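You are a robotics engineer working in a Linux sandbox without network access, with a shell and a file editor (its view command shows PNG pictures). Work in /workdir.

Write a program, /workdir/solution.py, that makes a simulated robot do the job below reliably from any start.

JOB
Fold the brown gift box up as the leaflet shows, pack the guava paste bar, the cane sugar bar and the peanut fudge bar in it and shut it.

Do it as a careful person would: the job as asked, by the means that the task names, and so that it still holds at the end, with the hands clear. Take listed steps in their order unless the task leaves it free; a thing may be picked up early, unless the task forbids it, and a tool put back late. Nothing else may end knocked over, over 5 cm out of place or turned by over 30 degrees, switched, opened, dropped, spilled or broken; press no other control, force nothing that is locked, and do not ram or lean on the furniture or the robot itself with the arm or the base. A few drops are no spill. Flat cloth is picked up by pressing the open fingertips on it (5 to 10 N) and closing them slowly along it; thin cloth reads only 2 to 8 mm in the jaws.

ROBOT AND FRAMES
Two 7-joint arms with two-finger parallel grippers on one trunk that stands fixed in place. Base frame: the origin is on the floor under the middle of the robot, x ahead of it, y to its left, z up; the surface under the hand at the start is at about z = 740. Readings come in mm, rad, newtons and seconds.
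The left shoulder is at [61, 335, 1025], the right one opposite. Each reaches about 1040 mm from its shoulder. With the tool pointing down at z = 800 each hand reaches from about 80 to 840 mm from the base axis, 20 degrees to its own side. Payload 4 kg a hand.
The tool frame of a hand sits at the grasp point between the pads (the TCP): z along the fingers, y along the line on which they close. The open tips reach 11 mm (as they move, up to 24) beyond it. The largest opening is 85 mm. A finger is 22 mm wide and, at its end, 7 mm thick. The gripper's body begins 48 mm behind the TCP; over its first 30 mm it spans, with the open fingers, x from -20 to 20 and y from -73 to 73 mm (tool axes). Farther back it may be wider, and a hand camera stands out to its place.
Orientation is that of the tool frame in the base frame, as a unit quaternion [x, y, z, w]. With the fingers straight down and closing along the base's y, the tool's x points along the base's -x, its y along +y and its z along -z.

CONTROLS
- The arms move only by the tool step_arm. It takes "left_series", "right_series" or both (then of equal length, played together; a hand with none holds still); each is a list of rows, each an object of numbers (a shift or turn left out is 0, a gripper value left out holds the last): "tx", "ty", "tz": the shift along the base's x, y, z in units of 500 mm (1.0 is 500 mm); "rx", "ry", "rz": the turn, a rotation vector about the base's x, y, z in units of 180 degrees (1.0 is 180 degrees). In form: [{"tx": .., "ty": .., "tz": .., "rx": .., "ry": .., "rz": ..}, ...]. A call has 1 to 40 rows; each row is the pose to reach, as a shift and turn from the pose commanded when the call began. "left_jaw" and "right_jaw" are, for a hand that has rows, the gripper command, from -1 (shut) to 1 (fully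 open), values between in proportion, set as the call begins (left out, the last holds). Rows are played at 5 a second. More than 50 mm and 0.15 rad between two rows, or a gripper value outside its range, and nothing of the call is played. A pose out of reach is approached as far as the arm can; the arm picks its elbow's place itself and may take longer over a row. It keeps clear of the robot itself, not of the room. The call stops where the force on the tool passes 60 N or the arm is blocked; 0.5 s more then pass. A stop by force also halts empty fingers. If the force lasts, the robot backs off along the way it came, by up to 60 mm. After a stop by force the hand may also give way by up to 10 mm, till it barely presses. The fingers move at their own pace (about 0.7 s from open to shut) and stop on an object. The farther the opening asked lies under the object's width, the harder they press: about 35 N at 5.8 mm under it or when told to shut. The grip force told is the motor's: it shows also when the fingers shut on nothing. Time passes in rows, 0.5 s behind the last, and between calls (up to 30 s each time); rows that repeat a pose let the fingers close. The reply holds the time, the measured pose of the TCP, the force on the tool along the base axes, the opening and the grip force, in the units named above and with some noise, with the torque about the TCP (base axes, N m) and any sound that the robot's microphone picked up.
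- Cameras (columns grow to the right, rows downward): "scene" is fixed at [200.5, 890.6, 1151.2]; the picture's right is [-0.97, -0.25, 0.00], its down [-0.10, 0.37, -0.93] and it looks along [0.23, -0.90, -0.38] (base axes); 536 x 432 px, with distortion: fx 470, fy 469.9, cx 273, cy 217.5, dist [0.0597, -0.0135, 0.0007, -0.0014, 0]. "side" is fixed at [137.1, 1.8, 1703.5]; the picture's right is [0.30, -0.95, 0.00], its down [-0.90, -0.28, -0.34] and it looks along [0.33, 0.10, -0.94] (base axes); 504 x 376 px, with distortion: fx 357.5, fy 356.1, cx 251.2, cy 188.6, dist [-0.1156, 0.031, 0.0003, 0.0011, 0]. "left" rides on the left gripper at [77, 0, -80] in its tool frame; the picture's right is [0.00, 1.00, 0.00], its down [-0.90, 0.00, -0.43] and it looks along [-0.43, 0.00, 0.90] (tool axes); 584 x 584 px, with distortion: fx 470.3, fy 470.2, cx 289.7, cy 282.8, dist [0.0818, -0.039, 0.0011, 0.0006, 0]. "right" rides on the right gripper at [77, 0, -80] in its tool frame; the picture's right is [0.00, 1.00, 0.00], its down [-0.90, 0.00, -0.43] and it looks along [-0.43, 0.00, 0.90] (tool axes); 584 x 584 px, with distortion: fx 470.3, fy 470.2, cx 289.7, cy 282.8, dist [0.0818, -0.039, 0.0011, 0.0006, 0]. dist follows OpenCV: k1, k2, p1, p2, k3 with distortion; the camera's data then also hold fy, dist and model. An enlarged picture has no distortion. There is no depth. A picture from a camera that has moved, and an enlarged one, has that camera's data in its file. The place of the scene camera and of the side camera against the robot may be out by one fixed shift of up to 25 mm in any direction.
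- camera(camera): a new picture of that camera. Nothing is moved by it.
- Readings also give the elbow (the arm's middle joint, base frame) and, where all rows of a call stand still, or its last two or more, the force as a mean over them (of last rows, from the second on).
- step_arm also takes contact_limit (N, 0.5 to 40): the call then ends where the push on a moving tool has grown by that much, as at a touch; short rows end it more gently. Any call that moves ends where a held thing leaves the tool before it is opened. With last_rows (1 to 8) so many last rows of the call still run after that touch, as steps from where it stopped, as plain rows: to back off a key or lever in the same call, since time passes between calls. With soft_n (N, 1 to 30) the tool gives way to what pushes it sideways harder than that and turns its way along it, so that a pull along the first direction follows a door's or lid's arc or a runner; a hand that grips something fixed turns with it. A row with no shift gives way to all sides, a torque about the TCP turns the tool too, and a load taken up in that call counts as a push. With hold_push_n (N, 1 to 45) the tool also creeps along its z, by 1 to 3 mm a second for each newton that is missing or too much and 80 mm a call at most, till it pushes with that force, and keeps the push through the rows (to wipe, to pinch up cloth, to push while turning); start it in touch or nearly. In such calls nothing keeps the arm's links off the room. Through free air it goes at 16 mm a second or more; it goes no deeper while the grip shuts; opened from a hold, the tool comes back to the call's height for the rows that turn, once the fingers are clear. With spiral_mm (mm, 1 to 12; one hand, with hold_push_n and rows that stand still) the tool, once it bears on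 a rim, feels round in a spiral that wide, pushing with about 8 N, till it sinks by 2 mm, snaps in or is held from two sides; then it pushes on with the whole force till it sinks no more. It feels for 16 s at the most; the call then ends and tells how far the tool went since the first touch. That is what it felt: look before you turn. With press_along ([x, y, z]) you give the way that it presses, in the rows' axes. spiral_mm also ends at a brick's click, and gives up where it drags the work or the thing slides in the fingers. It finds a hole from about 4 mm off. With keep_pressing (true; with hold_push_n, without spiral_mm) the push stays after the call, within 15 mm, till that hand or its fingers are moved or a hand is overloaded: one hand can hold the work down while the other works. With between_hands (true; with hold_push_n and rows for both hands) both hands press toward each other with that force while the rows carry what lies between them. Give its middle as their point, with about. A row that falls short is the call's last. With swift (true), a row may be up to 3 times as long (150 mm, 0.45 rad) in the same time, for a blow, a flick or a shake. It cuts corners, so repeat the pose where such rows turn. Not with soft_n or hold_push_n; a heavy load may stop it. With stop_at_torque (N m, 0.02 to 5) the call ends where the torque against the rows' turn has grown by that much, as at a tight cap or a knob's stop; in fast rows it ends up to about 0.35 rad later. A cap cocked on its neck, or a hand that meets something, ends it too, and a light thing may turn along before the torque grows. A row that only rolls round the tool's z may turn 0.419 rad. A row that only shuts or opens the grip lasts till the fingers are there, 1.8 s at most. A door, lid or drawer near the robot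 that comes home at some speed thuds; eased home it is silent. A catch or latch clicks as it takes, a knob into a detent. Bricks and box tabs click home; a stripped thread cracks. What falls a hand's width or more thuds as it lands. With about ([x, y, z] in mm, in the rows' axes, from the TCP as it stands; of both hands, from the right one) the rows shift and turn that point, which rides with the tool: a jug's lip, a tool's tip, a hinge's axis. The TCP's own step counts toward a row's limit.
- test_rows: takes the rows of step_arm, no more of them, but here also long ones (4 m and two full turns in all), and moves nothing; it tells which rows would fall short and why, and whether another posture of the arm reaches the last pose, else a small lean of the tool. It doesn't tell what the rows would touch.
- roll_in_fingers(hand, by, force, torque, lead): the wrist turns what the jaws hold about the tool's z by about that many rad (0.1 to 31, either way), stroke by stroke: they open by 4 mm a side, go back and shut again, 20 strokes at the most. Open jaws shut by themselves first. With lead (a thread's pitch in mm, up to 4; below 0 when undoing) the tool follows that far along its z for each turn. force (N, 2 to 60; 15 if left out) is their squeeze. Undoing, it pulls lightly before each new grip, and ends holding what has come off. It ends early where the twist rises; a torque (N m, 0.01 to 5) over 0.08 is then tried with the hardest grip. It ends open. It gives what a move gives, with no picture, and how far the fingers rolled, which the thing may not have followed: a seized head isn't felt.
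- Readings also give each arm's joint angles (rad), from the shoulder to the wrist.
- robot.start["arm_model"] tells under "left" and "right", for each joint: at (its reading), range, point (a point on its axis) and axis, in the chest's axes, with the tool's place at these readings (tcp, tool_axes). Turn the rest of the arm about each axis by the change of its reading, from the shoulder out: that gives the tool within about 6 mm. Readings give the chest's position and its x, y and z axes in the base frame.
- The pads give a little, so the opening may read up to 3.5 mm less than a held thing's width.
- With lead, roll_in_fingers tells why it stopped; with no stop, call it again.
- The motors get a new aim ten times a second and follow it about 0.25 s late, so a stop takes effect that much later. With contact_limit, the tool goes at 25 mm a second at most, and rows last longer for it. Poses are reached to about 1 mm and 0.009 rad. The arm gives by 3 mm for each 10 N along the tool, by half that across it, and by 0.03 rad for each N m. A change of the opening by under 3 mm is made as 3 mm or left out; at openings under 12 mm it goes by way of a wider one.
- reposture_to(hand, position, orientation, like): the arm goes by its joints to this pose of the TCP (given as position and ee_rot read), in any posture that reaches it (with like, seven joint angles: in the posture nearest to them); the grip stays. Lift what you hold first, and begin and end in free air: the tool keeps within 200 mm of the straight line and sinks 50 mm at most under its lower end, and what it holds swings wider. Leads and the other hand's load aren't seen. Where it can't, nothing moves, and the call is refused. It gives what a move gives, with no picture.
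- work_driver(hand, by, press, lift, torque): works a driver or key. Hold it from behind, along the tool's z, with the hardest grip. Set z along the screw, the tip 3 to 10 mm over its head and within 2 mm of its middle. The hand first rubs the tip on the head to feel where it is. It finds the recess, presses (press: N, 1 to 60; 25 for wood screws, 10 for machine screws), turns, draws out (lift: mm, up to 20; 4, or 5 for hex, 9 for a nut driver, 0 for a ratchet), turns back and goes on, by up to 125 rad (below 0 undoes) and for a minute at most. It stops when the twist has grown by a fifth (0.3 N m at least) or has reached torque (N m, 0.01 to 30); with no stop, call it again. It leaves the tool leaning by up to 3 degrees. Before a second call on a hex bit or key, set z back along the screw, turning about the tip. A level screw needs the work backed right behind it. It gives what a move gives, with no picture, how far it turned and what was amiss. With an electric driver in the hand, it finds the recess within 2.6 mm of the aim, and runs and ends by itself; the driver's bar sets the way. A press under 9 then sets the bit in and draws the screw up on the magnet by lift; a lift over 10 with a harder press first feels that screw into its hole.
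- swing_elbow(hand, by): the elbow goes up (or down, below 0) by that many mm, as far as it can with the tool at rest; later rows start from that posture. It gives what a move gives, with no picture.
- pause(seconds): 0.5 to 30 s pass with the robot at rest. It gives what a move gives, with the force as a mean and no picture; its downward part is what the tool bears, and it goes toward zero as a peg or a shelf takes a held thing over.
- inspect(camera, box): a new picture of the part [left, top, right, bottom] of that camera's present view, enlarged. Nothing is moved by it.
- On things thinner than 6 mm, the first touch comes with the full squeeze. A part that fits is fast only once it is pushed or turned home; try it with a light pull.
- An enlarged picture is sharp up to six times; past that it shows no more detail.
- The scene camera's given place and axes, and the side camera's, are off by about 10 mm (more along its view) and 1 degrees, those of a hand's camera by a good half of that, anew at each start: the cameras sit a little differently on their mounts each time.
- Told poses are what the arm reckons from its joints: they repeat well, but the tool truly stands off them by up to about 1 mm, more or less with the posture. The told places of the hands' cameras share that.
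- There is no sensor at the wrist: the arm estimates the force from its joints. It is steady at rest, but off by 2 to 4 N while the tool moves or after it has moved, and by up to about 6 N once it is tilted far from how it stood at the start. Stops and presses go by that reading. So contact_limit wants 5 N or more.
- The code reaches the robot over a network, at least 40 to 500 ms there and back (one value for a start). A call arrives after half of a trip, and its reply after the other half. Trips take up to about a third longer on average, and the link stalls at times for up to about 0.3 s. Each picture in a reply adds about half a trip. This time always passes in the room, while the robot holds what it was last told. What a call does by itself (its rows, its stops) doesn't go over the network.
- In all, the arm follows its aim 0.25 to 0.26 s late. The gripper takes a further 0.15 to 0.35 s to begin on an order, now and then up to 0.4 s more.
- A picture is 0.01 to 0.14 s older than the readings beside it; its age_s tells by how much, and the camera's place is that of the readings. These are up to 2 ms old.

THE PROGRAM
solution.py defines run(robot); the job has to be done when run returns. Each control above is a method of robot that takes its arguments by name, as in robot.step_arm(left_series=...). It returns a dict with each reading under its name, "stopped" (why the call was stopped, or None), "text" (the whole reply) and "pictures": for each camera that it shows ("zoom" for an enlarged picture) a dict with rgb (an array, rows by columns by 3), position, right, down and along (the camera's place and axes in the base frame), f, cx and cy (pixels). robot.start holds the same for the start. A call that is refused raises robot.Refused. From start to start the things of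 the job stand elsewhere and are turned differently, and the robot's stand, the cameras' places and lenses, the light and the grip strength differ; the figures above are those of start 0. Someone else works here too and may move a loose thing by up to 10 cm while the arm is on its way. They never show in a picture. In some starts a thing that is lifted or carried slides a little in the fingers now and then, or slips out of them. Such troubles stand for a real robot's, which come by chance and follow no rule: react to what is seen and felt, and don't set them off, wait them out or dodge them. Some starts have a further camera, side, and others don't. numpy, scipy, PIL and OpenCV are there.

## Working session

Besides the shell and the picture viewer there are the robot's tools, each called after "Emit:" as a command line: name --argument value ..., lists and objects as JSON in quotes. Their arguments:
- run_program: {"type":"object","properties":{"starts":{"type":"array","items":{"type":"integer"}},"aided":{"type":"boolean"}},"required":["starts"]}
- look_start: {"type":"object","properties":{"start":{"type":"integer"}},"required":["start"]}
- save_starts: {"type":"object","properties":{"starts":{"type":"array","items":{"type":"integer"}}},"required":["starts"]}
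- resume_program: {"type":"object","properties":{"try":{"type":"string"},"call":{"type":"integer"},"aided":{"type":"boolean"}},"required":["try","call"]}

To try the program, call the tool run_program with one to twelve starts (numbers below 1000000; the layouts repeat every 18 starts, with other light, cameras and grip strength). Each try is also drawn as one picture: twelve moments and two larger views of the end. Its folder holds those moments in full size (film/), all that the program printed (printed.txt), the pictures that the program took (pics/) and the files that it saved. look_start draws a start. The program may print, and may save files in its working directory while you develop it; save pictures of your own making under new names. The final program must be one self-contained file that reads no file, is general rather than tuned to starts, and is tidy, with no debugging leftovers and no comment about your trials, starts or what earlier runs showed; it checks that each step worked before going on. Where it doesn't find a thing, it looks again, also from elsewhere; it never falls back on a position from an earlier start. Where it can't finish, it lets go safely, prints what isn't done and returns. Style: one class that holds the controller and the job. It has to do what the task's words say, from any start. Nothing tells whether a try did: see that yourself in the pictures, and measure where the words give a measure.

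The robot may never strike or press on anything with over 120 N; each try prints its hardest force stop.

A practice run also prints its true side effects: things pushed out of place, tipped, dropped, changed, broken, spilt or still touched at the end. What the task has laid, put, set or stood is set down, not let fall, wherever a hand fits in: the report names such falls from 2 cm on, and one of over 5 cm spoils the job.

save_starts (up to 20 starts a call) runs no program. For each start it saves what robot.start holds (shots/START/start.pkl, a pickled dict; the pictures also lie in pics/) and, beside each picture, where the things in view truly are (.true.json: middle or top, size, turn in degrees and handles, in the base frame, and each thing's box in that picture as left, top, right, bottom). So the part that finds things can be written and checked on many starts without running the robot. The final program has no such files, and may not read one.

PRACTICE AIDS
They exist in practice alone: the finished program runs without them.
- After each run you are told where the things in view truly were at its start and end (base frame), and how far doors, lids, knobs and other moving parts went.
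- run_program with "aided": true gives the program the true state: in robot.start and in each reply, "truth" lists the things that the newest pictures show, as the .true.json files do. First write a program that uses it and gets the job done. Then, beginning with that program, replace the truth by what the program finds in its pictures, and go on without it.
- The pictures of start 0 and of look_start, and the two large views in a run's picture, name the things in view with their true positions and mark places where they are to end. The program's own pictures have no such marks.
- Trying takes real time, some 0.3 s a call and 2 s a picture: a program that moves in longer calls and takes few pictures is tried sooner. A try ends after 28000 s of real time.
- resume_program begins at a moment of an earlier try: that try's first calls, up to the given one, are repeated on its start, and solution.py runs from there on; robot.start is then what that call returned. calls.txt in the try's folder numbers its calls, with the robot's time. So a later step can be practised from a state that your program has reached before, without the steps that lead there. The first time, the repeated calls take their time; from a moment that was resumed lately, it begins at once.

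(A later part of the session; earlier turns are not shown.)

```bash
cd /workdir; wc -l w/core.py; sed -n 1,420p w/core.py
```

```text
1068 w/core.py
import re
from contextlib import suppress

import cv2
import numpy as np
from numpy.lib.stride_tricks import sliding_window_view
from scipy.ndimage import map_coordinates
from scipy.spatial.transform import Rotation

HANDS = ("left", "right")
SIDE = {"left": 1, "right": -1}
OTHER = {"left": "right", "right": "left"}
ELBOW_UP = [0.0, 0.3, -0.2, 1.6, 0.0, 1.3, -1.4]
UP = np.array([0.0, 0.0, 1.0])
TABLE_Z = 740.0
CORNER = (-11.0, 0.0, 24.0)     # edge of the shut fingertips on the side away from the camera
BAR_GRIP = (-6.0, 0.0, 22.3)    # where the middle of a held bar lies, level with the fingertips
BAR_SIZE = np.array([95.0, 40.0, 17.0])
FRONT, BACK = (0, -1), (0, 1)
BLANK_MIDDLE, BLANK_RADIUS = np.array([0.0, 50.0, 0.0]), 245
# name: (how warm and how green its wrapper is, its place along the box, the mm of squeeze that hold it without a dent)
BARS = {"guava paste bar": (1.17, -0.4, 47, 7.3), "cane sugar bar": (0.32, 0.41, -47, 2.0), "peanut fudge bar": (1.19, 0.36, 0, 2.6)}
TWIST_SLIP = 0.14               # the fingers turn by this share more than the card they press on
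TRIES = 3
CELL = 5
CHART = np.stack(np.meshgrid(np.arange(0, 1100, CELL), np.arange(-800, 800, CELL), [TABLE_Z]), axis=-1)[:, :, 0]


class Trouble(Exception):
    """A step did not work."""


def require(condition, otherwise):
    if not condition:
        raise Trouble(otherwise)


def vec(*values):
    return np.array(values, float)


def unit(v):
    v = np.asarray(v, float)
    return v / np.linalg.norm(v)


def flat(v):
    return vec(v[0], v[1], 0.0)


def sin(degrees):
    return np.sin(np.radians(degrees))


def cos(degrees):
    return np.cos(np.radians(degrees))


def turn(axis, degrees):
    return Rotation.from_rotvec(unit(axis) * np.radians(degrees)).as_matrix()


def shoulder(hand):
    return vec(61, 335 * SIDE[hand], 0)


def apart(a, b):
    return np.linalg.norm(np.asarray(a)[..., :2] - np.asarray(b)[..., :2], axis=-1)


def pointing_down(yaw):
    return turn(UP, yaw) @ np.diag([-1.0, 1.0, -1.0])


def split(rot, hand):
    """An orientation as lean (a rotation vector) and yaw, the yaw within the range of that hand's wrist."""
    axis = np.cross(-UP, rot[:, 2])
    size = np.linalg.norm(axis)
    lean = axis / size * np.arctan2(size, -rot[2, 2]) if size > 1e-9 else np.zeros(3)
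    upright = Rotation.from_rotvec(-lean).as_matrix() @ rot
    yaw = np.degrees(np.arctan2(upright[1, 0], upright[0, 0])) + 180
    return np.r_[lean, np.radians(SIDE[hand] * ((SIDE[hand] * yaw + 45) % 360 - 45))]


def join(parts):
    return Rotation.from_rotvec(parts[:3]).as_matrix() @ pointing_down(np.degrees(parts[3]))


def fingertips(opening):
    """The point midway between the fingertips, in the tool frame."""
    return vec(0, 0, np.sqrt(57.15 ** 2 - (opening / 2 - 6) ** 2) - 33)


# -------------------------------------------------------------------- shapes


def mirrored(half):
    return [*half, *[(-x, y) for x, y in half[::-1]]]


def blank_panels():
    """name: (the panel it hangs on, a point of its crease, the way it sticks out, its outline), on the flat blank."""
    ear = [(88.5, 57.6), (137, 57.6), (140.1, 62), (140.1, 102.5), (115.5, 116.6), (88.5, 118.5)]
    wing = [(82.3, 122.5), (93.5, 125), (102, 128.8), (113, 137), (129, 155), (138, 170), (138, 206), (82.3, 225.5)]
    tuck = [(77.8, 230), (77.8, 267), (75, 277.5), (66.7, 285.8), (55.5, 288.7)]
    inner = [(159.7, 53.4), (222, 50.6), (222.2, 41), (224, 38), (224, 21), (222.2, 18)]
    panels = {
        "base": (None, (0, 0), BACK, mirrored([(91, -56), (91, 56)])),
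        "front wall": ("base", (0, -56), FRONT, mirrored([(88.5, -56), (88.5, -119.3), (10.5, -119.3), (6, -110.5)])),
        "back wall": ("base", (0, 56), BACK, mirrored([(88.5, 56), (88.5, 120)])),
        "lid": ("back wall", (0, 120), BACK, mirrored([(82.3, 120), (82.3, 230)])),
        "tuck": ("lid", (0, 230), BACK, mirrored(tuck)),
    }
    for hand in HANDS:
        for name, parent, outline in (
                ("outer wall", "base", [(91, -56.8), (154.7, -56.8), (154.7, 56.8), (91, 56.8)]),
                ("wall top", hand + " outer wall", [(154.7, -55), (159.7, -53.4), (159.7, 53.4), (154.7, 55)]),
                ("inner wall", hand + " wall top", inner + [(x, -y) for x, y in inner[::-1]]),
                ("front ear", "front wall", [(x, -y) for x, y in ear]),
                ("back ear", "back wall", ear),
                ("wing", "lid", wing)):
            outline = [(-SIDE[hand] * x, y) for x, y in outline]
            panels[hand + " " + name] = (parent, outline[0], (-SIDE[hand], 0), outline)
    return panels


PANELS = blank_panels()


def card_faces(bends):
    """Both faces of every panel, in the box's frame, for the given bends of the creases."""
    frames, faces = {None: (np.eye(3), UP)}, []
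    for name, (parent, crease, out, outline) in PANELS.items():
        rot, origin = frames[parent]
        bend = turn(np.cross(flat(out), UP), bends.get(name, 0))
        frames[name] = rot, origin = rot @ bend, origin + rot @ (flat(crease) - bend @ flat(crease))
        faces += [np.c_[outline, np.full(len(outline), z)] @ rot.T + origin for z in (-0.8, 0.8)]
    return faces


def bar_faces():
    ring = vec((-1, -1), (1, -1), (1, 1), (-1, 1)) * BAR_SIZE[:2] / 2
    low, high = np.c_[ring, np.zeros(4)], np.c_[ring, np.full(4, BAR_SIZE[2])]
    return [high] + [vec(low[i - 1], low[i], high[i], high[i - 1]) for i in range(4)]


def placed(points, place):
    """Points of a thing's own frame when it stands on the table at (x, y, heading)."""
    return points @ turn(UP, place[2]).T + (place[0], place[1], TABLE_Z)


# -------------------------------------------------------------------- pictures


def ramp(values, low, high):
    return np.clip((values - low) / (high - low), 0, 1)


def read_picture(picture):
    """A picture without distortion, its colours told relative to the table's, which is the coolest thing in sight."""
    lens = vec((picture["f"], 0, picture["cx"]), (0, picture.get("fy", picture["f"]), picture["cy"]), (0, 0, 1))
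    rgb = cv2.undistort(np.asarray(picture["rgb"], np.float32), lens, vec(*picture.get("dist", np.zeros(5))))
    red, green, blue = np.log(cv2.GaussianBlur(rgb, (0, 0), 0.7) + 4).transpose(2, 0, 1)
    tints = np.stack([red - blue, green - (red + blue) / 2, (red + green + blue) / 3])
    bright = tints[:, tints[2] > np.percentile(tints[2], 70) - 0.7]
    table = np.median(bright[:, bright[0] < np.percentile(bright[0], 8) + 0.15], axis=1)
    warm, green, light = tints - table[:, None, None]
    lit = ramp(light, -1.6, -1.3)
    return {"lens": lens, "eye": vec(*picture["position"]),
            "axes": np.column_stack([picture["right"], picture["down"], picture["along"]]),
            "warm": warm, "green": green, "lit": lit,
            "table": ramp(light, -1.0, -0.7) * (1 - 2 * ramp(warm, 0.08, 0.16)),
            "card": lit * (2 * ramp(warm, 0.1, 0.65) - 1) * ramp(abs(green - 0.05), 0.15, 0.1)}


def wrapper(view, name):
    """1 on that bar's wrapper, -1 beside it and 0 where it is too dark to tell."""
    warm, green = BARS[name][:2]
    likeness = ramp(view["green"] / green, 0.2, 0.8) * ramp(abs(view["warm"] - warm), 0.7, 0.5)
    return cv2.morphologyEx(2 * likeness - 1, cv2.MORPH_CLOSE, np.ones((9, 9))) * view["lit"]


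def on_chart(points):
    return (points - CHART[0, 0])[..., :2] / CELL


def project(view, points, mount):
    """Pixels of points; `mount` is the camera's shift (mm) and turn (degrees) from its told place."""
    seen = ((points - view["eye"]) @ view["axes"] - mount[:3]) @ Rotation.from_rotvec(mount[3:], degrees=True).as_matrix()
    seen[..., 2] = np.maximum(seen[..., 2], 10)
    return (seen @ view["lens"].T)[..., :2] / seen[..., 2:]


def sample(image, pixels):
    return map_coordinates(image, [pixels[..., 1], pixels[..., 0]], order=1)


def silhouette(shape, faces):
    mask = np.zeros(shape, np.float32)
    for face in faces:
        cv2.fillPoly(mask, [np.round(face * 16).astype(np.int32)], 1, shift=4)
    return mask


def match_outline(evidence, faces, reach):
    """Follow the rim of the faces' silhouette and look across it for the rim in the picture.
    `evidence` is 1 on the thing, -1 beside it and 0 where that is not known. Gives for each match the two corners
    it lies between, its share of the way, the rim's normal and the offset, and the number of places looked at."""
    corners = np.vstack(faces)
    ends = np.cumsum([len(face) for face in faces])
    following = np.arange(1, ends[-1] + 1)
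    following[ends - 1] = np.r_[0, ends[:-1]]
    sides = corners[following] - corners
    lengths = np.linalg.norm(sides, axis=1) + 1e-6
    counts = np.minimum(lengths / 4, 200).astype(int)
    first = np.repeat(np.arange(len(corners)), counts)
    share = np.concatenate([(np.arange(count) + 0.5) / count for count in counts])
    spots = corners[first] + sides[first] * share[:, None]
    normals = sides[first, ::-1] * (1, -1) / lengths[first, None]
    mask = silhouette(evidence.shape, faces)
    inward = sample(mask, spots - 2 * normals) - sample(mask, spots + 2 * normals)
    rim = (abs(inward) > 0.95) & (abs(sample(evidence, spots - 4 * normals) * sample(evidence, spots + 4 * normals)) > 0.1)
    first, share, spots, normals = first[rim], share[rim], spots[rim], normals[rim] * np.sign(inward[rim, None])
    steps = np.arange(-reach - 4, reach + 5)
    across = sliding_window_view(sample(evidence, spots[:, None] + normals[:, None] * steps[:, None]), 9, axis=1)
    clarity = np.minimum(across[..., :4].mean(axis=2), -across[..., 5:].mean(axis=2))
    best = np.argmax(clarity - abs(steps[4:-4]) * 0.2 / reach, axis=1)
    each = np.arange(len(best))
    offsets = best - reach + across[each, best, 2:7].sum(axis=1) / 2
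    clear = clarity[each, best] > 0.4
    return first[clear], following[first[clear]], share[clear, None], normals[clear], offsets[clear], len(clear)


def fit_outline(evidences, draw, start, spread, reaches=(24, 24, 12, 12, 6, 6, 3, 3)):
    """Adjust values till the faces that `draw` gives for each picture lie on the outlines seen.
    Gives the values, their uncertainties and the share of the outline that fits."""
    values, spread = vec(*start), vec(*spread)
    for reach in reaches:
        drawn = draw(values)
        nudged = [draw(values + step) for step in np.eye(len(values)) * 0.05]
        slopes, offsets, tried = [], [], 0
        for i, evidence in enumerate(evidences):
            first, second, share, normals, found, count = match_outline(evidence, drawn[i], reach)
            motion = np.stack([np.vstack(other[i]) - np.vstack(drawn[i]) for other in nudged]) / 0.05
            slopes.append(((motion[:, first] * (1 - share) + motion[:, second] * share) * normals).sum(axis=2).T)
            offsets.append(found)
            tried += count
        slopes, offsets, change = np.vstack(slopes), np.concatenate(offsets), np.zeros(len(values))
        for _ in range(4):
            weights = 0.25 / (1 + ((offsets - slopes @ change) / (reach / 3)) ** 2) ** 2
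            certainty = slopes.T * weights @ slopes + np.diag(spread ** -2)
            change = np.linalg.solve(certainty, slopes.T * weights @ offsets + (start - values) / spread ** 2)
        values = values + change
    return values, np.sqrt(np.diag(np.linalg.inv(certainty))), np.sum(abs(offsets) < 2) / max(tried, 40)


class GiftBoxPacker:
    def __init__(self, robot):
        self.robot = robot
        self.state = robot.start
        self.aim = {hand: self.pose(hand) for hand in HANDS}
        self.mount = {hand: np.zeros(6) for hand in HANDS}
        self.box = vec(0, 0, 0)
        self.bends = dict.fromkeys(list(PANELS)[1:], 0.0)
        self.bars = {}
        self.laden = None
        self.clicked = False
        self.rim = self.room = None
        self.turning_spot = self.flat_place = self.folding_place = self.shutting_place = None

    # ---------------------------------------------------------------- moving

    def call(self, control, **arguments):
        reply = getattr(self.robot, control)(**arguments)
        if "left_position" in reply:
            self.state = reply
        self.clicked |= "click" in reply["text"]
        return reply

    def pose(self, hand):
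        return vec(*self.state[hand + "_position"]), Rotation.from_quat(self.state[hand + "_ee_rot"]).as_matrix()

    def force(self, hand):
        return vec(*self.state[hand + "_wrist_force"])

    def opening(self, hand):
        return self.state[hand + "_opening"]

    def settle(self, *hands):
        """Take the measured pose as the commanded one, which holds while the hand bears no load."""
        for hand in hands:
            self.aim[hand] = self.pose(hand)

    def wait(self, seconds):
        self.call("pause", seconds=seconds)

    def move_both(self, ways, jaws=None, step=45, swing=0.14, rest=0, **options):
        """Lead each hand through its list of poses, the hands keeping pace with each other."""
        last = dict(self.aim)
        rows = {hand: [] for hand in ways}
        for i in range(max(map(len, ways.values()))):
            goal = {hand: way[min(i, len(way) - 1)] for hand, way in ways.items()}
            shift = {hand: goal[hand][0] - last[hand][0] for hand in ways}
            change = {hand: split(goal[hand][1], hand) - split(last[hand][1], hand) for hand in ways}
            count = int(max(max(np.linalg.norm(shift[h]) / step, (np.linalg.norm(change[h][:3]) + abs(change[h][3])) / swing)
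                            for h in ways)) + 1
            for hand in ways:
                place, rot = last[hand]
                rows[hand] += [(place + shift[hand] * k / count, join(split(rot, hand) + change[hand] * k / count))
                               for k in range(1, count + 1)]
            last = goal
        for hand in ways:
            rows[hand] += [last[hand]] * rest
        for first in range(0, max(map(len, rows.values())), 40):
            arguments = dict(options)
            for hand in ways:
                chunk = rows[hand][first:first + 40]
                arguments[hand + "_series"] = [self.row(self.aim[hand], pose) for pose in chunk]
                self.aim[hand] = chunk[-1]
                if jaws and jaws.get(hand) is not None:
                    arguments[hand + "_jaw"] = float(np.clip(jaws[hand] / 42.5 - 1, -1, 1))
            reply = self.call("step_arm", **arguments)
            short, stopped = "out of reach" in reply["text"], reply["stopped"]
            if short or stopped:
                self.settle(*ways)
            if short:
                raise Trouble("a pose is out of reach")
            if stopped and "left the tool" in stopped:
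                self.check_load()
                done = first + int(re.search(r"row (\d+)", reply["text"]).group(1)) - 1
                return self.move_both({hand: rows[hand][done:] or rows[hand][-1:] for hand in ways}, jaws, step, swing, **options)
            if stopped and "contact_limit" not in options:
                raise Trouble("the arm was stopped: " + stopped)
            if stopped:
                return True
        return False

    def check_load(self):
        if self.laden and not (self.state[self.laden + "_gripper_force"] > 1.5 and self.opening(self.laden) > 28):
            self.laden = None
            raise Trouble("the bar is not in the fingers")

    @staticmethod
    def row(base, pose):
        values = np.r_[(pose[0] - base[0]) / 500, Rotation.from_matrix(pose[1] @ base[1].T).as_rotvec() / np.pi]
        return dict(zip(("tx", "ty", "tz", "rx", "ry", "rz"), map(float, values)))

    def move(self, hand, *poses, jaw=None, **options):
        return self.move_both({hand: poses}, {hand: jaw}, **options)

    def shift(self, hand, offset, **options):
        place, rot = self.aim[hand]
        return self.move(hand, (place + offset, rot), **options)

    def grip(self, hand, opening):
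        self.shift(hand, 0, jaw=opening)

    def travel(self, hand, pose, over, jaw=None):
        """Up to the height `over` above the table, across, and down to the pose."""
        place, rot = self.aim[hand]
        level = TABLE_Z + over
        if place[2] < level - 5:
            self.move(hand, (vec(*place[:2], level), rot))
        self.move(hand, (vec(*pose[0][:2], max(level, pose[0][2])), pose[1]), pose, jaw=jaw, rest=1)

    def stand_by(self, hand):
        """Out of the way, with the elbow up."""
        place, rot = self.aim[hand]
        if place[2] < TABLE_Z + 280:
            self.move(hand, (vec(*place[:2], TABLE_Z + 300), rot))
        self.call("reposture_to", hand=hand, position=[430, 420 * SIDE[hand], TABLE_Z + 320], like=ELBOW_UP,
                  orientation=Rotation.from_matrix(pointing_down(270 * SIDE[hand])).as_quat().tolist())
        self.settle(hand)

    def touch_down(self, hand, depth):
        return self.shift(hand, -UP * depth, contact_limit=5, step=2)

    # ---------------------------------------------------------------- looking

    def snap(self, hand):
        return dict(read_picture(self.call("camera", camera=hand)["pictures"][hand]), hand=hand)

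    def look_at(self, hand, spot, yaw, height):
        """A picture with a spot of the table as near its middle as the arm's reach allows."""
        rot = pointing_down(yaw * SIDE[hand])
        out = flat(spot) + rot[:, 0] * (0.42 * (height + 80) - 77) - shoulder(hand)
        out *= min(1, np.sqrt(685 ** 2 - (height + 25) ** 2) / np.linalg.norm(out))
        self.move(hand, (shoulder(hand) + out + UP * (TABLE_Z + height), rot), jaw=85, rest=2)
        return self.snap(hand)

    def look_around(self, hand):
        """Pictures of this hand's half of the table."""
        self.stand_by(hand)
        views = [self.look_at(hand, (x, y * SIDE[hand]), yaw, height) for x, y, yaw, height in
                 ((400, 270, 270, 400), (620, 270, 270, 340), (430, 540, 90, 400), (720, 420, 35, 340))]
        self.stand_by(hand)
        return views

    def pixels(self, view, points):
        return project(view, points, self.mount[view["hand"]])

    def drawn(self, view, faces, place):
        return [self.pixels(view, placed(face, place)) for face in faces]

    def cover(self, views, faces, place):
        """Card pixels less table pixels under the faces."""
        return sum(np.vdot(view["card"], silhouette(view["card"].shape, self.drawn(view, faces, place))) for view in views)

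    def search(self, views, around, reach, sweep):
        """The place of the box, within `reach` mm and `sweep` degrees, at which it covers most card."""
        faces = card_faces(self.bends)[::2]
        points = np.vstack([0.75 * face + 0.25 * face.mean(axis=0) for face in faces])

        def best_shift(start, reach, step):
            line = np.arange(-reach, reach + 1, step)
            shifts = np.stack(np.meshgrid(line, line, [0]), axis=-1).reshape(-1, 1, 3)
            scores = sum(sample(view["card"], self.pixels(view, placed(points, start) + shifts)).sum(axis=1) for view in views)
            return start + shifts[scores.argmax(), 0]

        rough = [best_shift(around + (0, 0, swing), reach, 20) for swing in range(-sweep, sweep + 1, 10)]
```

```bash
cd /workdir; sed -n 420,860p w/core.py
```

```text
        rough = [best_shift(around + (0, 0, swing), reach, 20) for swing in range(-sweep, sweep + 1, 10)]
        finer = [best_shift(start + (0, 0, swing), 20, 5) for start in rough for swing in (-3, 0, 3)]
        return max(finer, key=lambda place: self.cover(views, faces, place))

    def calibrate(self, views):
        """Find how each camera sits on its hand, together with the flat blank's place."""
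        faces = card_faces({})

        def draw(values):
            mounts = dict(zip(HANDS, values[3:].reshape(2, 6)))
            return [[project(view, placed(face, values), mounts[view["hand"]]) for face in faces] for view in views]

        values, doubt, share = fit_outline([view["card"] for view in views], draw, np.r_[self.box, np.zeros(12)],
                                           [30, 30, 5] + [8, 8, 10, 1, 1, 1] * 2, (30, 30, 24, 24, 16, 16))
        self.mark("calib %s %.2f" % (values.round(1).tolist(), share))
        require(share > 0.75, "the flat box was not found")
        self.box, self.mount = values[:3], dict(zip(HANDS, values[3:].reshape(2, 6)))

    def chart(self, views):
        """For each spot of the table, how far it is from the rim and from anything that stands in the way."""
        votes = sum(sample(view["table"], self.pixels(view, CHART)) for view in views)
        bare = cv2.morphologyEx(np.uint8(votes > 0.5), cv2.MORPH_OPEN, np.ones((7, 7)))
        top = silhouette(bare.shape, [cv2.convexHull(cv2.findNonZero(bare))[:, 0]])
        blank = cv2.dilate(silhouette(bare.shape, [on_chart(placed(face, self.box)) for face in card_faces({})]), np.ones((5, 5)))
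        standing = cv2.morphologyEx(np.uint8(top * (votes < 0.5) * (1 - blank)), cv2.MORPH_OPEN, np.ones((15, 15)))
        self.rim, self.room = (CELL * cv2.distanceTransform(np.uint8(free), cv2.DIST_L2, 5).clip(0, 100) for free in (top, 1 - standing))

    def find_bar(self, name, views):
        """Note the bar's place (x, y, heading), and tell whether it was seen."""
        evidences, faces = [wrapper(view, name) for view in views], bar_faces()
        votes = sum(sample(np.maximum(evidence, 0), self.pixels(view, CHART + 14 * UP)) for view, evidence in zip(views, evidences))
        spot = CHART.reshape(-1, 3)[np.argmax(cv2.GaussianBlur(votes * (self.rim > 10), (0, 0), 5))]
        inside = np.vstack([faces[0] * share for share in (0.4, 0.6, 0.8, 1.0)])
        start = max((vec(*spot[:2], heading) for heading in range(0, 180, 10)),
                    key=lambda place: sample(votes, on_chart(placed(inside, place))).sum())
        place, doubt, share = fit_outline(evidences, lambda place: [self.drawn(view, faces, place) for view in views], start, (15, 15, 15))
        self.mark("bar %s %s %.2f" % (name, place.round(1).tolist(), share))
        if share > 0.4 and doubt.max() < 2:
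            self.bars[name] = place
            return True
        return False

    def seek_bar(self, name):
        for hand in sorted(HANDS, key=lambda hand: -SIDE[hand] * self.bars[name][1]):
            if self.find_bar(name, self.look_around(hand)):
                return
        raise Trouble("the %s is not to be seen" % name)

    def measure(self, views, changed):
        """Find where the box stands and how its creases are bent; those named may be far from what is expected."""
        names, bends = list(self.bends), dict(self.bends)

        def draw(values):
            faces = card_faces(dict(zip(names, values[3:])))
            return [self.drawn(view, faces, values) for view in views]

        for name in changed:
            bends[name] = max(range(0, 121, 6), key=lambda angle: self.cover(views, card_faces({**bends, name: angle})[::2], self.box)
                              - 5 * abs(angle - self.bends[name]))
        values, doubt, share = fit_outline([view["card"] for view in views], draw, np.r_[self.box, list(bends.values())],
                                           [10, 10, 4] + [8 if name in changed else 2 for name in names])
        self.mark("fit %.2f" % share)
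        if share > 0.65:
            self.box, self.bends = values[:3], dict(zip(names, values[3:]))
        return share > 0.65

    def observe(self, expected=()):
        """Look at the box from both sides, and from elsewhere if that isn't enough."""
        self.bends.update(expected)
        corners = np.vstack(card_faces(self.bends))
        for yaw, height in ((270, 330), (180, 400)):
            for hand in HANDS:
                self.stand_by(hand)
            views = []
            for hand in HANDS:
                views.append(self.look_at(hand, self.point((corners.min(axis=0) + corners.max(axis=0)) / 2), yaw, height))
                self.stand_by(hand)
            if self.measure(views, expected):
                return views
            self.box = self.search(views, self.box, 160, 90)
            if self.measure(views, expected):
                return views
        raise Trouble("the box is not to be made out")

    def confirm_box(self, hand):
        """Make sure by the other hand's camera that the box was not moved while this hand was on its way."""
        views, faces = [self.snap(OTHER[hand])], card_faces(self.bends)[::2]
        here, best = (self.cover(views, faces, place) for place in (self.box, self.search(views, self.box, 120, 20)))
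        self.mark("confirm %.0f %.0f" % (here, best))
        require(here > 0.88 * best - 300, "the box has been moved")

    def survey(self):
        self.stand_by("right")
        views = self.look_around("left") + self.look_around("right")
        self.box = self.search(views, vec(520, 0, -180), 320, 180)
        for hand in HANDS:
            views += [self.look_at(hand, self.point(BLANK_MIDDLE), yaw, height) for yaw, height in ((270, 220), (160, 300), (45, 260))]
            self.stand_by(hand)
        self.calibrate(views)
        self.chart(views)
        for name in BARS:
            require(self.find_bar(name, views), "the %s is not to be seen" % name)
        self.plan()

    def plan(self):
        """Choose where the box is to stand for each part of the work."""
        edge = CHART[0, np.argmax(self.rim[len(CHART) // 2] > 0), 0]
        outline = np.vstack(card_faces({}))
        self.flat_place = max((vec(edge + 203, y, -180) for y in range(-140, 141, 10)),
                              key=lambda place: 10 * min(sample(self.room, on_chart(placed(outline, place))).min(), 30) - abs(place[1] - 60))
        cost = apart(CHART, placed(BLANK_MIDDLE, self.flat_place)) + 10 * np.maximum(BLANK_RADIUS + 25 - self.room, 0)
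        self.turning_spot = CHART.reshape(-1, 3)[np.argmin(cost + 1e4 * (self.rim < 150))]
        self.folding_place = vec(max(430, edge + 130), 0, -90)
        self.shutting_place = vec(max(430, edge + 140), -150, 0)

    # ---------------------------------------------------------------- the box's frame

    def axes(self):
        return turn(UP, self.box[2])

    def point(self, local):
        return vec(*self.box[:2], TABLE_Z) + self.axes() @ np.asarray(local, float)

    def local(self, hand, tip):
        place, rot = self.pose(hand)
        return self.axes().T @ (place + rot @ tip - self.point((0, 0, 0)))

    def tool(self, local, tip, camera, lean=0, toward=None):
        """The pose with `tip` at a point of the box's frame, the camera on the side `camera`,
        leaning by `lean` degrees toward a direction (the camera's, unless given)."""
        camera = unit(flat(camera))
        toward = camera if toward is None else unit(flat(toward))
        upright = np.column_stack([camera, np.cross(-UP, camera), -UP])
        rot = self.axes() @ turn(np.cross(UP, toward), lean) @ upright
        return self.point(local) - rot @ tip, rot

    # ---------------------------------------------------------------- holding and dragging

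    def hold(self, hand, spot, camera, over, force=20, lean=0, height=0):
        """Press the open fingertips on the card and keep them there."""
        self.travel(hand, self.tool((*spot, height + 12 + 11 * sin(lean)), fingertips(85), camera, lean), over, jaw=85)
        self.confirm_box(hand)
        require(self.touch_down(hand, 22), "the card was not felt under the fingers")
        self.shift(hand, 0, rest=4, hold_push_n=force, keep_pressing=True, press_along=[0, 0, -1])

    def let_go(self, hand):
        self.shift(hand, UP * 30)
        self.settle(hand)

    def drag(self, stations):
        """Slide the box through the given places (x, y, heading), pressing across a short crease."""
        def stretch(choice):
            spots = [placed(vec(*choice[1], 0), place) for place in (self.box, *stations)]
            return max(apart(spots, shoulder(choice[0]))) + 1e4 * (sample(self.rim, on_chart(vec(*spots))).min() < 45)

        hand, spot = min(((hand, (x, 56)) for hand in HANDS for x in (-89.7, 89.7)), key=stretch)
        first = self.box[2]
        facing = -1 if 50 <= SIDE[hand] * (first + stations[-1][2]) / 2 % 360 < 230 else 1
        self.hold(hand, (spot[0] - 11 * facing, spot[1]), (facing, 0), 130, force=10, lean=5)
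        tip = fingertips(85) + vec(11, 0, 0)
        height = self.local(hand, tip)[2]
        way = []
        for self.box in stations:
            place, rot = self.tool((*spot, height), tip, (facing, 0), 5)
            way.append((place, turn(UP, TWIST_SLIP * (self.box[2] - first)) @ rot))
        self.move(hand, *way, step=16, swing=0.09, rest=1, hold_push_n=10, press_along=[0, 0, -1])
        self.let_go(hand)

    def lay_out(self, within):
        """Bring the blank to where its front wall faces the left hand and its lid the right one."""
        for _ in range(7):
            self.clear_table()
            swing = self.flat_place[2] - self.box[2]
            if apart(self.box, self.flat_place) < within and abs(swing) < within / 3:
                return
            headings = self.box[2] + np.linspace(0, np.clip(swing, -95, 95), 11) if abs(swing) > 15 else []
            stations = [vec(*(self.turning_spot - turn(UP, heading) @ BLANK_MIDDLE)[:2], heading) for heading in headings]
            self.drag(stations + [self.flat_place] * (abs(swing) <= 95).item())
            self.observe()
        raise Trouble("the box does not follow the fingers")

    def at_front_wall(self, hand, height=32):
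        return self.tool((-50 * SIDE[hand], -56, height), fingertips(0), (-SIDE[hand], 0))

    def carry(self, hand, *goals):
        """Slide the box through the given places (x, y, heading) by its pinched front wall."""
        way = []
        for goal in goals:
            for self.box in np.linspace(self.box, goal, int(abs(goal[2] - self.box[2]) / 9) + 2)[1:]:
                way.append(self.at_front_wall(hand))
        self.move(hand, *way, step=20, rest=2)

    def pinch(self, hand, pose):
        """Bring the open fingers astride a panel and shut them on it."""
        require(not self.move(hand, pose, step=5, contact_limit=10), "the fingers met the box too early")
        self.grip(hand, 0)
        self.mark("pinched %.1f" % self.opening(hand), hand)
        require(self.opening(hand) > 0.7, "the card is not between the fingers")

    def take_box(self, hand, goal):
        """Pinch the front wall and bring the box to a place, turning it where it is well away from the back of the table."""
        self.travel(hand, self.at_front_wall(hand, 90), 300, jaw=36)
        self.confirm_box(hand)
        self.pinch(hand, self.at_front_wall(hand))
        self.carry(hand, vec(goal[0], *self.box[1:]), goal)

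    def release_box(self, hand):
        self.grip(hand, 36)
        self.move(hand, self.at_front_wall(hand, 100))

    # ---------------------------------------------------------------- raising flaps

    def behind(self, hinge, out, angle, radius, lean):
        """The pose whose fingertip edge lies on an arc round a crease."""
        spot = flat(hinge) + radius * (flat(out) * cos(angle) + UP * sin(angle))
        return self.tool(spot, CORNER, out, lean)

    def scoop(self, hand, hinge, out, length, top, over):
        """Push on the edge of a flat flap and lead it up till its crease keeps it off the table."""
        place, rot = self.behind(hinge, out, 0, length + 10, -3)
        self.travel(hand, (place + UP * 8, rot), over, jaw=0)
        require(self.touch_down(hand, 16), "the table was not felt")
        level = UP * (self.local(hand, CORNER)[2] - 0.4)

        def arc(angle, radius):
            place, rot = self.behind(hinge, out, angle, radius, min(40, 2.8 * angle - 3, 110 - angle))
            return place + level, rot

        rise = [arc(a, length - 4 - 9 * cos(a) ** 2) for a in (0, 0, 2, 4, 6, 9, 12, 16, *range(20, top + 1, 5))]
        self.move(hand, arc(0, length + 6), *rise, step=6)
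        self.mark("scooped", hand)
        self.wait(2)
        loaded = self.force(hand)
        self.move(hand, arc(top - 5, length + 12), arc(50, length + 20), arc(25, length + 24), step=25, rest=1)
        self.mark("backed %.1f" % np.linalg.norm(loaded - self.force(hand)), hand)
        self.settle(hand)

    def overbend(self, hand, hinge, out, start):
        """Press a wall far past upright, so that it stands upright once it has sprung back."""
        way = [self.behind(hinge, out, a, 50, np.clip(115 - a, 0, 42)) for a in [*range(start, 145, 10), 149]]
        self.move(hand, *way, step=12)
        self.wait(20)
        self.mark("overbent", hand)
        self.move(hand, *way[-2:3:-2], self.behind(hinge, out, 40, 75, 40))
        self.mark("released", hand)

    def raise_front_wall(self):
        self.lay_out(12)
        self.hold("right", (0, 170), BACK, 80)
        if self.bends["front wall"] < 30:
            self.scoop("left", (25, -56), FRONT, 63.3, 75, 80)
        else:
            self.travel("left", self.behind((25, -56), FRONT, 14, 95, 40), 80, jaw=0)
        self.move("left", self.behind((25, -56), FRONT, 14, 75, 40))
        self.overbend("left", (25, -56), FRONT, 20)
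        self.let_go("right")
        self.observe({"front wall": 86})
        require(self.bends["front wall"] > 78, "the front wall does not stay up")

    def lift_tuck(self):
        self.lay_out(24)
        self.hold("left", (0, -8), FRONT, 130, force=25, lean=20)
        self.scoop("right", (0, 230), BACK, 58.5, 90, 80)
        self.let_go("left")
        self.observe({"tuck": 45})
        require(self.bends["tuck"] > 25, "the tuck flap does not stay up")

    def lift_lid(self):
        """Pinch the tuck flap and swing it over, keeping the lid taut, so that only the back wall's lower crease bends."""
        def arc(angle, lean, radius=174, depth=32):
            crease = vec(0, 56 + radius * cos(angle), 1 + radius * sin(angle))
            return self.tool(crease, fingertips(0) + vec(0, 0, depth), (-1, 0), lean, BACK)

        self.hold("left", (0, -8), FRONT, 130, force=25, lean=20)
        self.travel("right", arc(0, 46, depth=95), 130, jaw=34)
        self.pinch("right", arc(0, 46))
        self.move("right", *[arc(108 * part, 46 - 36 * part ** 2, 174 + min(3, 12 * part)) for part in np.linspace(0, 1, 13)[1:]], step=14)
        self.wait(4)
        self.mark("swung", "right")
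        self.move("right", arc(97, 14, 177), arc(86, 18, 177), arc(74, 24, 176), arc(63, 30, 176), step=20)
        self.grip("right", 34)
        self.move("right", arc(63, 30, depth=85), step=25)
        self.settle("right")
        self.mark("freed", "right")
        self.let_go("left")
        self.observe({"back wall": 51, "lid": 0, "tuck": 0})
        require(self.bends["back wall"] > 35, "the lid does not stay up")

    def raise_back_wall(self):
        self.hold("left", (175, 0), (1, 0), 260, lean=13)
        self.travel("right", self.tool((-25, 290, 200), CORNER, BACK, 20), 260, jaw=0)
        self.move("right", self.tool((-25, 230, 19), CORNER, BACK, 42))
        self.move("right", self.tool((-25, 115, 19), CORNER, BACK, 42), step=15)
        self.mark("behind", "right")
        self.overbend("right", (-25, 56), BACK, 25)
        self.let_go("left")
        self.observe({"back wall": 86, "lid": 0})
        require(self.bends["back wall"] > 76, "the back wall does not stay up")

    def fold_ears(self, hand):
        side, ears = -SIDE[hand], (hand + " back ear", hand + " front ear")

        def finger(x, y, z=22, lean=40, swing=0.0):
            toward = vec(side * sin(lean), -swing, 0)
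            return self.tool((x * side, y, z), fingertips(0), (side, 0), np.degrees(np.arcsin(np.linalg.norm(toward))), toward)

        def on_ear(wall, angle):
            x = 88.5 + 36 * cos(angle) + 11
            y = 56 - 36 * sin(angle) + 12 * np.clip(3 * cos(angle), -1, 1)
            late = np.clip((angle - 60) / 70, 0, 1)
            if wall > 0:
                return finger(x, y, 17, 40 - 12 * late, (y + 3) / 88 * min(1, 2 * late))
            return finger(x, -y, 17 + 15 * late, 40 - 30 * late)

        if self.bends["back wall"] < 60:
            self.straighten_back_wall()
        self.take_box(OTHER[hand], self.folding_place)
        for ear, wall, top in zip(ears, (1, -1), (175, 156)):
            if self.bends[ear] > 60:
                continue
            if self.pose(hand)[0][2] > TABLE_Z + 200:
                self.travel(hand, finger(165, 92 * wall), 130, jaw=0)
            self.move(hand, finger(165, 92 * wall), on_ear(wall, -22), step=25)
            self.move(hand, *[on_ear(wall, a) for a in np.linspace(-10, top, 18)], step=12)
            self.wait(14)
            self.mark("ear", hand)
            self.move(hand, *[on_ear(wall, a) for a in (140, 120, 100, 80)], finger(165, 20 * wall), step=20)
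            self.mark("released", hand)
        self.release_box(OTHER[hand])
        self.observe({"back wall": 69, **dict.fromkeys(ears, 90)})
        require(min(self.bends[ear] for ear in ears) > 60, "an ear does not stay folded")

    def crease_side(self, hand):
        """Roll the box over the edge of its base, so that the table bends the side flap up."""
        side = -SIDE[hand]
        self.take_box(hand, self.folding_place)
        place, rot = self.at_front_wall(hand)
        pivot = self.point((91 * side, 0, 0))
        way = [(pivot + UP * min(3, angle) + roll @ (place - pivot), roll @ rot)
               for angle in range(0, 61, 6) for roll in [turn(self.axes()[:, 1], angle * side)]]
        self.move(hand, *way, swing=0.11)
        self.wait(4)
        self.mark("rolled", hand)
        self.move(hand, *way[::-1], swing=0.11, rest=2)
        self.mark("level", hand)
        self.release_box(hand)
        self.observe({"back wall": 69, hand + " outer wall": 29})
        require(self.bends[hand + " outer wall"] > 15, "the side flap does not stay up")

    def straighten_back_wall(self):
        """The back wall has opened a little by now: turn it to the right hand and push it upright."""
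        def finger(x, y, z):
            return self.tool((x, y, z), CORNER, BACK, 42)

        self.take_box("left", self.folding_place - (0, 0, 45))
        self.travel("right", finger(240, 118, 50), 300, jaw=0)
        self.move("right", finger(25, 118, 50))
        self.mark("behind", "right")
        self.move("right", finger(25, 52, 50), step=10, rest=3)
        self.mark("wall", "right")
        self.move("right", finger(25, 100, 50), finger(200, 130, 130))
        self.mark("wall", "right")
        self.stand_by("right")
        self.carry("left", self.folding_place)
        self.release_box("left")
        self.observe({"back wall": 86})

    @staticmethod
    def curled(side, outer, inner, along=48):
        """A point on the outside of the inner wall, for given bends of the outer wall and of the two creases above it."""
        x, z = 91.0, 1.0
        for length, angle in ((63.7, outer), (5, outer + inner / 2), (along, outer + inner), (1, outer + inner - 90)):
            x, z = x + length * cos(angle), z + length * sin(angle)
        return vec(side * x, 0, z)

    def roll_side(self, hand):
        """Lift the side flap with one finger and comb it over the ears and down into the box."""
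        side = -SIDE[hand]

        def comb(spot, lean, opening, offset):
            return self.tool(spot + vec(0, -17, 0), fingertips(opening) + vec(0, side * offset, 0), FRONT, lean, (side, 0))

        def leading(spot, opening):
            return comb(spot, 50, opening, opening / 2 + 9)

        self.move(hand, comb(vec(280 * side, 0, 130), 20, 0, 0), leading(vec(250 * side, 0, 22), 0), jaw=0)
        self.move(hand, leading(vec(208 * side, 0, 22), 0), *[leading(self.curled(side, outer, 8), 0) for outer in (18, 28, 38, 48)], step=12)
        self.mark("comb", hand)
        self.move(hand, *[leading(self.curled(side, outer, 8), 62) for outer in (58, 68, 78)], step=12, jaw=62)
        self.move(hand, *[leading(self.curled(side, *bends), 62) for bends in ((86, 15), (90, 30), (90, 45))], step=10)
        self.mark("comb", hand)
        for z, lean, opening, rest in ((42, 42, 62, 1), (38, 31, 58, 1), (34, 20, 52, 1), (32, 6, 40, 35), (20, 0, 32, 1)):
            self.move(hand, comb(vec(92.5 * side, 0, z), lean, opening, -opening / 2), jaw=opening, step=10, swing=0.08, rest=rest)
            self.mark("squeeze", hand)

    def lock_side(self, hand):
        """Squeeze the doubled wall flat and press on its top till its tabs click into the base."""
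        side = -SIDE[hand]

        def astride(z, opening):
            return self.tool((92.5 * side, 30, z), fingertips(opening) - vec(0, side * opening / 2, 0), FRONT, 28)

        self.move(hand, astride(22, 24), jaw=24, step=10)
        self.move(hand, astride(16, 16), jaw=16, step=10, rest=1)
        self.move(hand, astride(18, 3), jaw=3, rest=8)
        self.mark("squeeze %.1f %.1f" % (self.opening(hand), self.state[hand + "_gripper_force"]), hand)
        if self.opening(hand) > 7:
            self.grip(hand, 0)
            self.mark("harder %.1f %.1f" % (self.opening(hand), self.state[hand + "_gripper_force"]), hand)
        self.grip(hand, 26)
        self.move(hand, astride(90, 26))
        self.mark("free", hand)
        if not self.clicked:
            self.move(hand, self.tool((88.5 * side, -8, 78), fingertips(0), FRONT), jaw=0, rest=6)
            self.touch_down(hand, 16)
            self.mark("touch", hand)
            for force in (10, 16, 24):
                if not self.clicked:
                    self.shift(hand, 0, rest=10, hold_push_n=force)
                    self.mark("press %d" % force, hand)
            self.let_go(hand)

    def fold_side(self, hand):
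        panels = [hand + panel for panel in (" outer wall", " wall top", " inner wall")]
        if self.bends["back wall"] < 84:
            self.straighten_back_wall()
        self.take_box(OTHER[hand], self.folding_place)
        self.clicked = False
        if self.bends[panels[0]] < 75:
            self.roll_side(hand)
        else:
            self.travel(hand, self.tool((75 * -SIDE[hand], 0, 30), fingertips(45), FRONT), 130, jaw=45)
        self.lock_side(hand)
        self.release_box(OTHER[hand])
        self.observe(dict.fromkeys(panels, 90))
        require(self.clicked and self.bends[panels[0]] > 82, "the side wall has not locked")

    # ---------------------------------------------------------------- packing

    def over_bar(self, hand, bar, height):
        rot = pointing_down(SIDE[hand] * ((SIDE[hand] * bar[2] - 50) % 180 + 50))
```

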